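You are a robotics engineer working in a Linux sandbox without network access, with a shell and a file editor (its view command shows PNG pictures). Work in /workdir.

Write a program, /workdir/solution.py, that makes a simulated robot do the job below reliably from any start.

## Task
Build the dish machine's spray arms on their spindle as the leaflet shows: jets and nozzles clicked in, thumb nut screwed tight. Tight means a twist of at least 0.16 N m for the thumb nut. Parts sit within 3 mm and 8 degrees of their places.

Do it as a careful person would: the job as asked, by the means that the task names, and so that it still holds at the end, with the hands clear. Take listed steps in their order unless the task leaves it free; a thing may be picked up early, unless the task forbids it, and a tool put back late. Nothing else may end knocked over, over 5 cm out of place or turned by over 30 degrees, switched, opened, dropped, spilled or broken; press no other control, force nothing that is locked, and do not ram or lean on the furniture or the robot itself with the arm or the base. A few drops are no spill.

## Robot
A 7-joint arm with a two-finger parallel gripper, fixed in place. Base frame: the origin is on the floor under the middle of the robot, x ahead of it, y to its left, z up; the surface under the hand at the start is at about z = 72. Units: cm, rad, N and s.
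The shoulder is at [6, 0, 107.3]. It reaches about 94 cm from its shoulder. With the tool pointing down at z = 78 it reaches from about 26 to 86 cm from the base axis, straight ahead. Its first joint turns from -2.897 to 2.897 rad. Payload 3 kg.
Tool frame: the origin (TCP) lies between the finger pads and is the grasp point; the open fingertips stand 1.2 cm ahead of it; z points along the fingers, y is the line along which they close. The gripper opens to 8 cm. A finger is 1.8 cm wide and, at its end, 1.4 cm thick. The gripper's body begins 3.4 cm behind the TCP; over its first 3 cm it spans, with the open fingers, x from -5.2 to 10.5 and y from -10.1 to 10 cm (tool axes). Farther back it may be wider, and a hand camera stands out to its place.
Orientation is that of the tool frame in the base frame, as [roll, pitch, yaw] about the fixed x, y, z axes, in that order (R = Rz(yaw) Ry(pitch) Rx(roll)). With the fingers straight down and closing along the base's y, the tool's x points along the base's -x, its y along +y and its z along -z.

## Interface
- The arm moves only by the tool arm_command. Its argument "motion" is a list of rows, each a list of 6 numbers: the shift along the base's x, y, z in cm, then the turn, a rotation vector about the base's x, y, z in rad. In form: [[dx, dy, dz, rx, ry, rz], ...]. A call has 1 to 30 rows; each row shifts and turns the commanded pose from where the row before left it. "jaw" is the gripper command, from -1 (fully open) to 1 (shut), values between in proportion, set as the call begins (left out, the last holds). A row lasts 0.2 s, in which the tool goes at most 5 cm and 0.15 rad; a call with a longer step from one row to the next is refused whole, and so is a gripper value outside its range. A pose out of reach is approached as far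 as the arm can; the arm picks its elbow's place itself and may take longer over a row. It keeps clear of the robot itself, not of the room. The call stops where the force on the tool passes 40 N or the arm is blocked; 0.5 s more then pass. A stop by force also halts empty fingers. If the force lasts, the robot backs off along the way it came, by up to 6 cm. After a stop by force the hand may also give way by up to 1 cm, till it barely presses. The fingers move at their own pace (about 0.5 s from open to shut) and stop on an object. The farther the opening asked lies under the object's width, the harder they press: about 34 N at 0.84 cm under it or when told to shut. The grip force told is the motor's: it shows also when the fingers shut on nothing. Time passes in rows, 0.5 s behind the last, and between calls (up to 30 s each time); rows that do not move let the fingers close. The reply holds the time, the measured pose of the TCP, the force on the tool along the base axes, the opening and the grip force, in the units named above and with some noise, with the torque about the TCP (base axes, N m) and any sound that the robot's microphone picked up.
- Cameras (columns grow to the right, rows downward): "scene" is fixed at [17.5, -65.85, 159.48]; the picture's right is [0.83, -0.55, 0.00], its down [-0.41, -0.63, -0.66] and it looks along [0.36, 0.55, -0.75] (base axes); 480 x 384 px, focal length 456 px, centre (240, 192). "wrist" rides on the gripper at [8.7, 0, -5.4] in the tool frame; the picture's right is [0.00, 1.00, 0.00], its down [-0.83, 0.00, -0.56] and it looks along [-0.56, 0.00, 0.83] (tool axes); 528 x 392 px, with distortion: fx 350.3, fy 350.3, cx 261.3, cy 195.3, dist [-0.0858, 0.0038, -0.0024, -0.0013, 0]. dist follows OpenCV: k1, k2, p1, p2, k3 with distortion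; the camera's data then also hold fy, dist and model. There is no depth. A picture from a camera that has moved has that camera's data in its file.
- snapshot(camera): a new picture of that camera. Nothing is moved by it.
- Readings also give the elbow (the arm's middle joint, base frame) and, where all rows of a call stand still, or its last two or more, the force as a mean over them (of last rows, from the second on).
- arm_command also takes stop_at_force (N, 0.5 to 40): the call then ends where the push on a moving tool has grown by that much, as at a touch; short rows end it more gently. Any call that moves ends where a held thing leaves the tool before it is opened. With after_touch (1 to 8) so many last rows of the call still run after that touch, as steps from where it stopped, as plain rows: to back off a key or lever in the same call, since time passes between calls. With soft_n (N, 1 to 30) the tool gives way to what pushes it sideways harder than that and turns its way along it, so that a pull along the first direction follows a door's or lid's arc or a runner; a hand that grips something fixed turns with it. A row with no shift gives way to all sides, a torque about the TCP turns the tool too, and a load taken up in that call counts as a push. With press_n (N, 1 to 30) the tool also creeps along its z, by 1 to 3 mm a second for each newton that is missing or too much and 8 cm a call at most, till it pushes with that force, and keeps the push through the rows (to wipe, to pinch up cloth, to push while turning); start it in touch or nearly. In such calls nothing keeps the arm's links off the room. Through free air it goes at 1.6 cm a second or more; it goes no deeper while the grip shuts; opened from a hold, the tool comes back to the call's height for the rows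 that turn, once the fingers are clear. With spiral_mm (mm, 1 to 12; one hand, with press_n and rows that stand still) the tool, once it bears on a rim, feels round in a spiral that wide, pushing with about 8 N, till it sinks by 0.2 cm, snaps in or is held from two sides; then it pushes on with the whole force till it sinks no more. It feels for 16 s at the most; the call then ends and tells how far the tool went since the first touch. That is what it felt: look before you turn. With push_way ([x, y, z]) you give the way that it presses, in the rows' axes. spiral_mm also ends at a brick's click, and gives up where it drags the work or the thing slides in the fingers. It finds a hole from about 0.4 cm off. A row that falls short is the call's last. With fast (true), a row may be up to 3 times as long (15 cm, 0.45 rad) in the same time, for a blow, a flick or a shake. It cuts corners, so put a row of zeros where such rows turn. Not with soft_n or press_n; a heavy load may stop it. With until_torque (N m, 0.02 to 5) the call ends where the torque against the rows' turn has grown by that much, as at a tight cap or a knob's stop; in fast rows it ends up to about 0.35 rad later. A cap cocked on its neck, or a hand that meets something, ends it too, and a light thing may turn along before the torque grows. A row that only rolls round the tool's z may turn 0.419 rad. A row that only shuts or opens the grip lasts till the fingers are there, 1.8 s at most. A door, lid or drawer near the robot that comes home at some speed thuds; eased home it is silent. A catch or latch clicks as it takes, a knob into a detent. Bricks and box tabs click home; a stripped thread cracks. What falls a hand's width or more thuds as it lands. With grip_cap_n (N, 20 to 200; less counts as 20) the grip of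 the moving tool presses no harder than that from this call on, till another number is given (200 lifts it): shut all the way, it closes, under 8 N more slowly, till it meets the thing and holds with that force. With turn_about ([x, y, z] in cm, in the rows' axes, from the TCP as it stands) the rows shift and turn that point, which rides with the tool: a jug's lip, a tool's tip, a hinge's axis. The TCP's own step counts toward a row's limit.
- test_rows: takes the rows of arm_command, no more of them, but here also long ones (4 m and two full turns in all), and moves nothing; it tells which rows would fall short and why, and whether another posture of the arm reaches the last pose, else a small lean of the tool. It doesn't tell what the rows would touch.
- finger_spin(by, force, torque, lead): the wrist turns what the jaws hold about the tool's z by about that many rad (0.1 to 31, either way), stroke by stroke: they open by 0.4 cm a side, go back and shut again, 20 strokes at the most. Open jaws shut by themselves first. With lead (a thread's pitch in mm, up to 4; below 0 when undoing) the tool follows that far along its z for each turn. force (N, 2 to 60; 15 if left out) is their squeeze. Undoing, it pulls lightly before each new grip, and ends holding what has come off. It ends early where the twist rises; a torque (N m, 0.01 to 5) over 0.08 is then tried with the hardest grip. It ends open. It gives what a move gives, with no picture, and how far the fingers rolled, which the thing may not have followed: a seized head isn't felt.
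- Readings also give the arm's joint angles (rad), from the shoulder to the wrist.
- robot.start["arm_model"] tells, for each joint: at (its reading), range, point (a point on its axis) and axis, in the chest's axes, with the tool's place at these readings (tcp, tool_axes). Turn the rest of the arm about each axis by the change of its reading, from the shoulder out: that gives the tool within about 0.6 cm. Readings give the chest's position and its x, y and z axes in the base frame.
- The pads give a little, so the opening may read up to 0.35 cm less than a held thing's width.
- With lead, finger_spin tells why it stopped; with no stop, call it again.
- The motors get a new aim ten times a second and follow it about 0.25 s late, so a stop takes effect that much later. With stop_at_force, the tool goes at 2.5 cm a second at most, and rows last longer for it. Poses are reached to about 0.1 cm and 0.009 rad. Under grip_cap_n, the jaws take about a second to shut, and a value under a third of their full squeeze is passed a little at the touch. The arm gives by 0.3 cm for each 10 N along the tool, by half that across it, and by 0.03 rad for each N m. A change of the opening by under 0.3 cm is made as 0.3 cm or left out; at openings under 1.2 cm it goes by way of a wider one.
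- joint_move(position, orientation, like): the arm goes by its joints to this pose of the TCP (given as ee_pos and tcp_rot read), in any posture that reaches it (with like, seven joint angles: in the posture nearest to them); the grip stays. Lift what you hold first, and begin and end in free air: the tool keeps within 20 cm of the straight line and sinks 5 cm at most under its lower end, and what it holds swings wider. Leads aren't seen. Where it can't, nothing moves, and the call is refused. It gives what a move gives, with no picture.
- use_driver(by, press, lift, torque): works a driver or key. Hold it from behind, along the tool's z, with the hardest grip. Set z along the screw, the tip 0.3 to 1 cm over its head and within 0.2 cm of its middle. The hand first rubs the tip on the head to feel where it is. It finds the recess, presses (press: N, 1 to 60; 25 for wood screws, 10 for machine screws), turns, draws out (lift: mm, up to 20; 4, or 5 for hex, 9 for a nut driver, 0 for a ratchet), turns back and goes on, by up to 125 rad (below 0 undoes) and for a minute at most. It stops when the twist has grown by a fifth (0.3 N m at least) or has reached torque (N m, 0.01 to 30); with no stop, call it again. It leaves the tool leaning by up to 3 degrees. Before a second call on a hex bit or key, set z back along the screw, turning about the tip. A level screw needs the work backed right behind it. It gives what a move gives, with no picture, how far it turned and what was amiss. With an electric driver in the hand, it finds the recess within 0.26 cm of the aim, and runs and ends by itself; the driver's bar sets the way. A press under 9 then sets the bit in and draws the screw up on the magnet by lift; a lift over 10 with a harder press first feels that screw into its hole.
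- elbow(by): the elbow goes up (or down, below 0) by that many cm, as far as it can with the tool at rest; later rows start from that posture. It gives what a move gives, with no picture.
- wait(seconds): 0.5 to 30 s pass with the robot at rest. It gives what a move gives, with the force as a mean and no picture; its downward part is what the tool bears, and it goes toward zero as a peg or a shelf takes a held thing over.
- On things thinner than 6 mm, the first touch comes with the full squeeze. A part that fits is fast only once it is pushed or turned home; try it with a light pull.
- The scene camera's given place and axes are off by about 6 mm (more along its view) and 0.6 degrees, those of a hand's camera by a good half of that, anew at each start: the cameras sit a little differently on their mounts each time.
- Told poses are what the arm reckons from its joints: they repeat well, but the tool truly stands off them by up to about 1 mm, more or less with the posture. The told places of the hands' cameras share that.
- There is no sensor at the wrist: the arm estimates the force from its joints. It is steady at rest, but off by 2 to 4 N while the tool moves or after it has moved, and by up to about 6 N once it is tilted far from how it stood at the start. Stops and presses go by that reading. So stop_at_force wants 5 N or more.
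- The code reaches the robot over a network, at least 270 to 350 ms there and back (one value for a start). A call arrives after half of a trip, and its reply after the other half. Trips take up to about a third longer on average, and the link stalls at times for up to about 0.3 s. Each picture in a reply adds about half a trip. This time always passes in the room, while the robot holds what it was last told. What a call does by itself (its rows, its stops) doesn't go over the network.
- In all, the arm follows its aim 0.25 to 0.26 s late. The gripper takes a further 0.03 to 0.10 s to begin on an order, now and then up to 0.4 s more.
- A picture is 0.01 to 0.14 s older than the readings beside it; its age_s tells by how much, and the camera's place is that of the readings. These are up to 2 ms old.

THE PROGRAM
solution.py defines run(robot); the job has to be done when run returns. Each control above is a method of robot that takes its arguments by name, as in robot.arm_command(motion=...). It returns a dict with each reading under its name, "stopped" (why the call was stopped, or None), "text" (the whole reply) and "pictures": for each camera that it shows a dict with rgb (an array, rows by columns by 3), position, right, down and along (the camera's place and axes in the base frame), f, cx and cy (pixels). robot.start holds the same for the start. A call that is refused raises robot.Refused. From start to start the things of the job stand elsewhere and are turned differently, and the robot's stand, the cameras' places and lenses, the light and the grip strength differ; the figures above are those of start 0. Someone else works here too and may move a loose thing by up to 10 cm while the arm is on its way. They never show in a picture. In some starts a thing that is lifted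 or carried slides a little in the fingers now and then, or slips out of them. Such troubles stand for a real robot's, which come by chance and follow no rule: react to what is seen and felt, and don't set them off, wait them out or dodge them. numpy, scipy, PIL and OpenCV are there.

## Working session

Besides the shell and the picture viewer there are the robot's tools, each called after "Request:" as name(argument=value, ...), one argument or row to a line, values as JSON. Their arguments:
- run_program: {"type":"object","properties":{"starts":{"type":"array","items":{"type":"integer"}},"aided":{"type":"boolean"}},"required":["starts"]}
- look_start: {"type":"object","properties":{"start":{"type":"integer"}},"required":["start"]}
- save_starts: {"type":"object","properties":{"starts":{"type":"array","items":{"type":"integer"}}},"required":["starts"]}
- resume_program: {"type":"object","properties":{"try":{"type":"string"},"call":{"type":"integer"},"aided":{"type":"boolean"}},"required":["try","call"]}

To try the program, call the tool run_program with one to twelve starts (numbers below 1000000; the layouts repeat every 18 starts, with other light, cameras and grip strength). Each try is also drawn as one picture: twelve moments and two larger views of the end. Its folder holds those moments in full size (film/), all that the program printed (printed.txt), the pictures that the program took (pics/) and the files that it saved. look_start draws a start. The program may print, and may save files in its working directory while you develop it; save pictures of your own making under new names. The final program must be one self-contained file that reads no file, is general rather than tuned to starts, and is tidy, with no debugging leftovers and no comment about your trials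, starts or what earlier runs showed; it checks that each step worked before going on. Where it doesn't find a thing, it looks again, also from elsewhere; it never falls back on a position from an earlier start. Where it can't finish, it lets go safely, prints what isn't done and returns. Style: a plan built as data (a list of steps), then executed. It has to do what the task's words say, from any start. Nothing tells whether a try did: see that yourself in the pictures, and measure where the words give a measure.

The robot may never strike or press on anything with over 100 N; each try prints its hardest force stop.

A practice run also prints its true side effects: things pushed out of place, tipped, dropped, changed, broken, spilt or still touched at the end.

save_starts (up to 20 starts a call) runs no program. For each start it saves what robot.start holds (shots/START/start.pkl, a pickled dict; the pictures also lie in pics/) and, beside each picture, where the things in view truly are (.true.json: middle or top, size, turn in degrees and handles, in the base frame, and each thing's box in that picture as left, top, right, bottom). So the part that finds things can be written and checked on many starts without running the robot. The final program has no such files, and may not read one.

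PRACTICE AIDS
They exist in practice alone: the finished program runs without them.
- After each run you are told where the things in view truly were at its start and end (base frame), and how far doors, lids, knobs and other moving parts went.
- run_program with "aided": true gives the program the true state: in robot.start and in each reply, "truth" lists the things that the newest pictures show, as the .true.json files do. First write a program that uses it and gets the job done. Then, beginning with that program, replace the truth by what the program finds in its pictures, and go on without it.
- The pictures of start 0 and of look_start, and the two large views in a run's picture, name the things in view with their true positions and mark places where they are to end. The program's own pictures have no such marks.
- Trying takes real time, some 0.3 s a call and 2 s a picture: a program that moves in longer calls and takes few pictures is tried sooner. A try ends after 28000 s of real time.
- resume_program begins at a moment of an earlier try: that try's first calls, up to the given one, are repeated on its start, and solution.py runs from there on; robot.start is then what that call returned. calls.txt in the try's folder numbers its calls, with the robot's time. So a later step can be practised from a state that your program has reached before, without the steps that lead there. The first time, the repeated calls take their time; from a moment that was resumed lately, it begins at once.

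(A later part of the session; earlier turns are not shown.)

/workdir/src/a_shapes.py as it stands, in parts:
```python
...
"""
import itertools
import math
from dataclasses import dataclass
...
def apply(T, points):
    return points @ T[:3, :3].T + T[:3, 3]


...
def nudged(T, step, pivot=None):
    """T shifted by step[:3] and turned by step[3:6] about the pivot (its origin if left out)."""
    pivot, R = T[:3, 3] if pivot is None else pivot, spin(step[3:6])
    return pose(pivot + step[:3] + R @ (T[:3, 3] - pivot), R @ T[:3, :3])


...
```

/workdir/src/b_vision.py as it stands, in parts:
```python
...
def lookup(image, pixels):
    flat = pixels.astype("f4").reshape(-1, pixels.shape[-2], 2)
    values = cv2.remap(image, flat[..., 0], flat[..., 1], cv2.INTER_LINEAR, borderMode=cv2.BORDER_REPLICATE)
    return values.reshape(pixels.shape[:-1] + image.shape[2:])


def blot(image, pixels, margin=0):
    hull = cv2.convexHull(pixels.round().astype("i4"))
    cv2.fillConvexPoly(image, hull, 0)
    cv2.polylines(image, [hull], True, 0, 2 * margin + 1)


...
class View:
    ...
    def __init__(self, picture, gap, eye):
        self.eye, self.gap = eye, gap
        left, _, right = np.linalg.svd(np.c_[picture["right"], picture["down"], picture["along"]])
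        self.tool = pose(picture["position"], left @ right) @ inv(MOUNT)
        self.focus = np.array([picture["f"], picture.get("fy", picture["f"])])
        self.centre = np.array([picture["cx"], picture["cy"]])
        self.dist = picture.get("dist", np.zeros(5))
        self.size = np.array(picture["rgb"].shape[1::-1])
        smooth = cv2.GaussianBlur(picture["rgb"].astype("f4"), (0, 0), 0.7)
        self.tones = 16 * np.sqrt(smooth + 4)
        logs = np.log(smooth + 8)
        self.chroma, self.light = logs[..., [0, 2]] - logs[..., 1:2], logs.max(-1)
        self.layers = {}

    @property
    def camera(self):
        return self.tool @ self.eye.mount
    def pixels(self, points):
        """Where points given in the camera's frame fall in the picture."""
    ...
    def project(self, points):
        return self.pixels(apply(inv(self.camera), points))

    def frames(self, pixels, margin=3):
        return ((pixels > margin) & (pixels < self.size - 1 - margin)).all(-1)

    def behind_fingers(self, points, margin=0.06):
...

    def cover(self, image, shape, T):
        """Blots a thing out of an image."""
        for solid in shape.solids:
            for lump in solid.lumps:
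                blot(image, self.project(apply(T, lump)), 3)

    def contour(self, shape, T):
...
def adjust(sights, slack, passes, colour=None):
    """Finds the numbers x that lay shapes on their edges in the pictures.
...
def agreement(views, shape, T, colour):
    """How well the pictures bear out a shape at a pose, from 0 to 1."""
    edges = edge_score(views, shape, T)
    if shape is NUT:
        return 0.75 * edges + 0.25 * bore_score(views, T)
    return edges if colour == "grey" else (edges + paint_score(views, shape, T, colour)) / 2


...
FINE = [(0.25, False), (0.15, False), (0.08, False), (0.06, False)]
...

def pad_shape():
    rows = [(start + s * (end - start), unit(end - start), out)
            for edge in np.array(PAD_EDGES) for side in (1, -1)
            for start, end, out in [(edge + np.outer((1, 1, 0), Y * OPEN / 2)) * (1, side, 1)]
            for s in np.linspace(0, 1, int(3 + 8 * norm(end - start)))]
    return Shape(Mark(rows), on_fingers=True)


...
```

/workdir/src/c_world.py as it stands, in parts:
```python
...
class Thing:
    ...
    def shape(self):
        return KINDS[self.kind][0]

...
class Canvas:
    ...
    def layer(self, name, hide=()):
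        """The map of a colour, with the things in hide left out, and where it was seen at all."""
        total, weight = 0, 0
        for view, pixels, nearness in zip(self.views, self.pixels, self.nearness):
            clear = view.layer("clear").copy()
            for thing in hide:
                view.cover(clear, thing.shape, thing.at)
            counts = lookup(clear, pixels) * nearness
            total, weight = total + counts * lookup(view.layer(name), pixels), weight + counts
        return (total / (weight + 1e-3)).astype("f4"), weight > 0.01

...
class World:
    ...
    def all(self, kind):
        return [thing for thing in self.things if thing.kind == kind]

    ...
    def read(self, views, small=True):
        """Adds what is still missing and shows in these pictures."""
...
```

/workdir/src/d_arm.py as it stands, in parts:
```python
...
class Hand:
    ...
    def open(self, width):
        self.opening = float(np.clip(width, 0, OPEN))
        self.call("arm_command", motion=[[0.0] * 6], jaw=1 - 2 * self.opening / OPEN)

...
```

View /workdir/tmp/a.png

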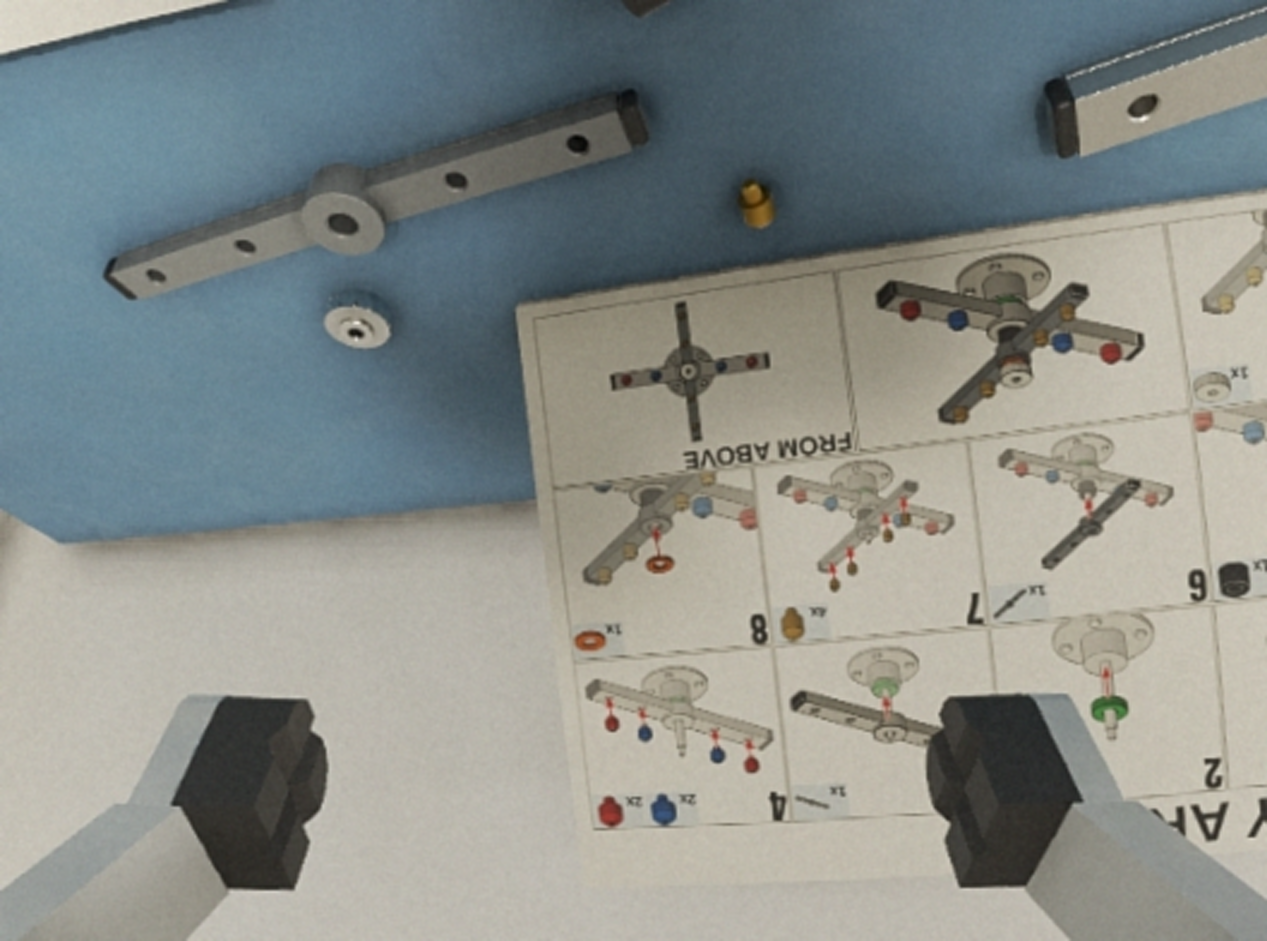

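```bash
cd /workdir && python - <<'EOF'
import re
def sub(path, old, new, count=1):
    s=open(path).read()
    assert old in s, (path, old)
    open(path,'w').write(s.replace(old,new,count))
A,B,C,D,E=['src/'+n for n in ('a_shapes.py','b_vision.py','c_world.py','d_arm.py','e_plan.py')]
sub(A,'import itertools\n','import copy\nimport itertools\n')
# masking
sub(B,'''        self.layers = {}

    @property
    def camera''','''        self.free = np.ones(self.light.shape, "f4")
        self.layers = {}

    @property
    def camera''')
sub(B,'''        return ((pixels > margin) & (pixels < self.size - 1 - margin)).all(-1)
''','''        inside = ((pixels > margin) & (pixels < self.size - 1 - margin)).all(-1)
        return inside & (lookup(self.free, pixels) > 0.5) if len(pixels) else inside
''')
sub(B,'''    def cover(self, image, shape, T):
        """Blots a thing out of an image."""
        for solid in shape.solids:
            for lump in solid.lumps:
                blot(image, self.project(apply(T, lump)), 3)
''','''    def without(self, things):
        """The same picture with some things blotted out."""
        view = copy.copy(self)
        view.free = self.free.copy()
        for thing in things:
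            for lump in (lump for solid in thing.shape.solids for lump in solid.lumps):
                points = apply(inv(self.camera) @ thing.at, lump)
                if (points[:, 2] > 1).any():
                    blot(view.free, self.pixels(points[points[:, 2] > 1]), 3)
        return view
''')
sub(C,'''            clear = view.layer("clear").copy()
            for thing in hide:
                view.cover(clear, thing.shape, thing.at)
            counts = lookup(clear, pixels) * nearness
''','''            counts = lookup(view.layer("clear") * view.without(hide).free, pixels) * nearness
''')
sub(B,'''def pad_shape():''','''def fit_held(view, shape, hold, colour):
    """How a part lies between the pads, as (score, pose in the tool), starting from how it lay before."""
    paint = None if colour == "grey" else colour
    slack = [0.3, 0.03, 0.3, 0.02, 0.2, 0.1 if shape.sockets else 0.02]
    pivot = apply(hold, Z * np.mean(shape.band))

    def refined(start, passes):
        sights = [(view, shape, lambda x: inv(view.eye.mount) @ nudged(start, x, pivot))]
        found = nudged(start, adjust(sights, slack, passes, paint), pivot)
        return agreement([view], shape, view.tool @ found, colour), found
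    best = refined(hold, FINE)
    if best[0] < 0.62:
        rough = [(0.5, bool(paint)), (0.3, bool(paint))]
        tries = [refined(nudged(hold, np.array([x, 0, z, 0, turn, 0]), pivot), rough + FINE)
                 for x, z in ((0, 0), (0.5, 0), (-0.5, 0), (0, 0.5), (0, -0.5)) for turn in (0, 0.3, -0.3)]
        best = max([(best[0] + 0.03, best[1])] + tries, key=lambda found: found[0])
    return best


def pad_shape():''')
EOF
grep -n "heard" runs/00[567]_start0/printed.txt | cut -c1-260 | head; cat runs/007_start0/solution.py | tail -25; cat runs/006_start0/printed.txt | cut -c1-250 | tail -12
```

```text
runs/006_start0/printed.txt:23:go [ 57.21 -14.45  79.24] err [ 0.05 -0.06 -0.28] [ -1. -12.  -1.] F [-1.5, 1.3, 15.5] gap 1.98 33.7 t 92.2  ['mean force: [-1.37, 1.53, 13.15]', 'heard: snap']
        s.p,s.R=p,R; s.show('go')
        if s.last['stopped'] or 'press_n' in k or 'soft_n' in k: s.p,s.R=s.meas()
        return s.last
    def by(s,d,**k): return s.go(s.p+d,**k)
    def jaw(s,w,**k):
        s.last=s.r.arm_command(motion=[[0]*6],jaw=1-w/4,**k); s.show('jaw')
    def wait(s,t): s.last=s.r.wait(seconds=t); s.show('wait')
    def jm(s,p,R,**k):
        s.last=s.r.joint_move(position=[float(x) for x in p],orientation=[float(x) for x in Rot.from_matrix(R).as_euler('xyz')],**k); s.p,s.R=np.array(p,float),R; s.show('jm'); print(s.last['joint angles'])
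    def snap(s,name,cam='wrist',what=()):
        r=s.r.snapshot(camera=cam)
        pickle.dump(dict(pic=r['pictures'][cam],p=s.p,R=s.R,truth=r.get('truth'),gap=s.last['finger_gap']),open(name+'.pkl','wb'))
        print('snap',name,[(t['name'],t['centre'],t['yaw'],t['tilt']) for t in (r.get('truth') or []) if t['name'] in what])
        return r
def tool(yaw=0,pitch=0): return rv([0,0,yaw])@rv([0,-pitch,0])@DOWN
CAM=np.array([8.7,0,-5.4]); AL=np.array([-.56,0,.83])
def aim(target,R,dist): return np.array(target)-R@(CAM+AL*dist)
D=np.pi/180
def run(robot):
    b=B(robot); S=np.array([66.47,-6.05]); W=['red jet','wash arm','arm spacer','rinse arm','rinse nozzle']
    b.jaw(4); b.wait(.5); b.p,b.R=b.meas()
    b.by([0,0,1],step=.3); b.wait(.5); b.by([0,0,1.5],step=.3);  b.wait(.5); b.wait(1); b.by([-2,2,0],z=2); b.snap('d0',what=W[:2])
    b.by([0,0,12]); b.go([60,-14,95],tool(0)); print(b.last['joint angles'])
    # spacer, lying, axis yaw ?
    b.go([70,-13.4,88],tool(0)); b.snap('d1',what=W[2:3])
snap c3s []
go [ 57.28 -14.54  81.03] err [-0.1   0.05 -0.06] [ 2. -6. -1.] F [1.1, 1.1, -2.1] gap 1.98 34.4 t 83.8  ['mean force: [1.18, 0.84, -2.46]']
snap c4 [('red jet', [57.5, -14.8, 79.8], 135.0, 0)]
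go [ 57.28 -14.54  79.13] err [-0.07  0.09  0.11] [ 2. -7. -1.] F [0.2, 2.6, -0.1] gap 1.98 34.2 t 89.1 stopped in row 20: the force on the tool changed by as much as was asked; the commanded pose now lies on the row's line, as far along as the tool 
snap c5 [('wash arm', [66.5, -6.0, 77.8], -136.0, 4), ('red jet', [57.5, -14.8, 78.1], 135.0, 0)]
go [ 57.21 -14.45  79.24] err [ 0.05 -0.06 -0.28] [ -1. -12.  -1.] F [-1.5, 1.3, 15.5] gap 1.98 33.7 t 92.2  ['mean force: [-1.37, 1.53, 13.15]', 'heard: snap']
snap c6 [('wash arm', [66.5, -6.0, 77.8], -135.0, 4), ('red jet', [57.6, -14.8, 77.9], 134.0, 4)]
go [ 57.26 -14.51  78.96] err [ 0.1  -0.1  -0.15] [ -2. -11.  -1.] F [-2.0, 0.4, 29.2] gap 1.98 34.2 t 95.2  ['mean force: [-2.03, 0.7, 26.04]']
snap c7 [('wash arm', [66.5, -6.0, 77.8], -135.0, 4), ('red jet', [57.7, -14.9, 77.8], 134.0, 4)]
jaw [ 57.36 -14.61  78.81] err [ 0.   -0.05  0.15] [-0. -3.  1.] F [0.6, 0.4, -0.1] gap 3.96 0.1 t 97.8  ['mean force: [0.76, 0.45, -0.43]']
go [ 55.36 -12.61  81.81] err [-0.21  0.14 -1.08] [-0. 28. -0.] F [1.5, 1.3, -0.1] gap 3.99 0.1 t 99.4  ['mean force: [1.46, 1.34, -0.19]']
snap c8 [('wash arm', [66.5, -6.0, 77.7], -147.0, 0), ('red jet', [56.0, -12.8, 78.6], 121.0, 0)]
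```

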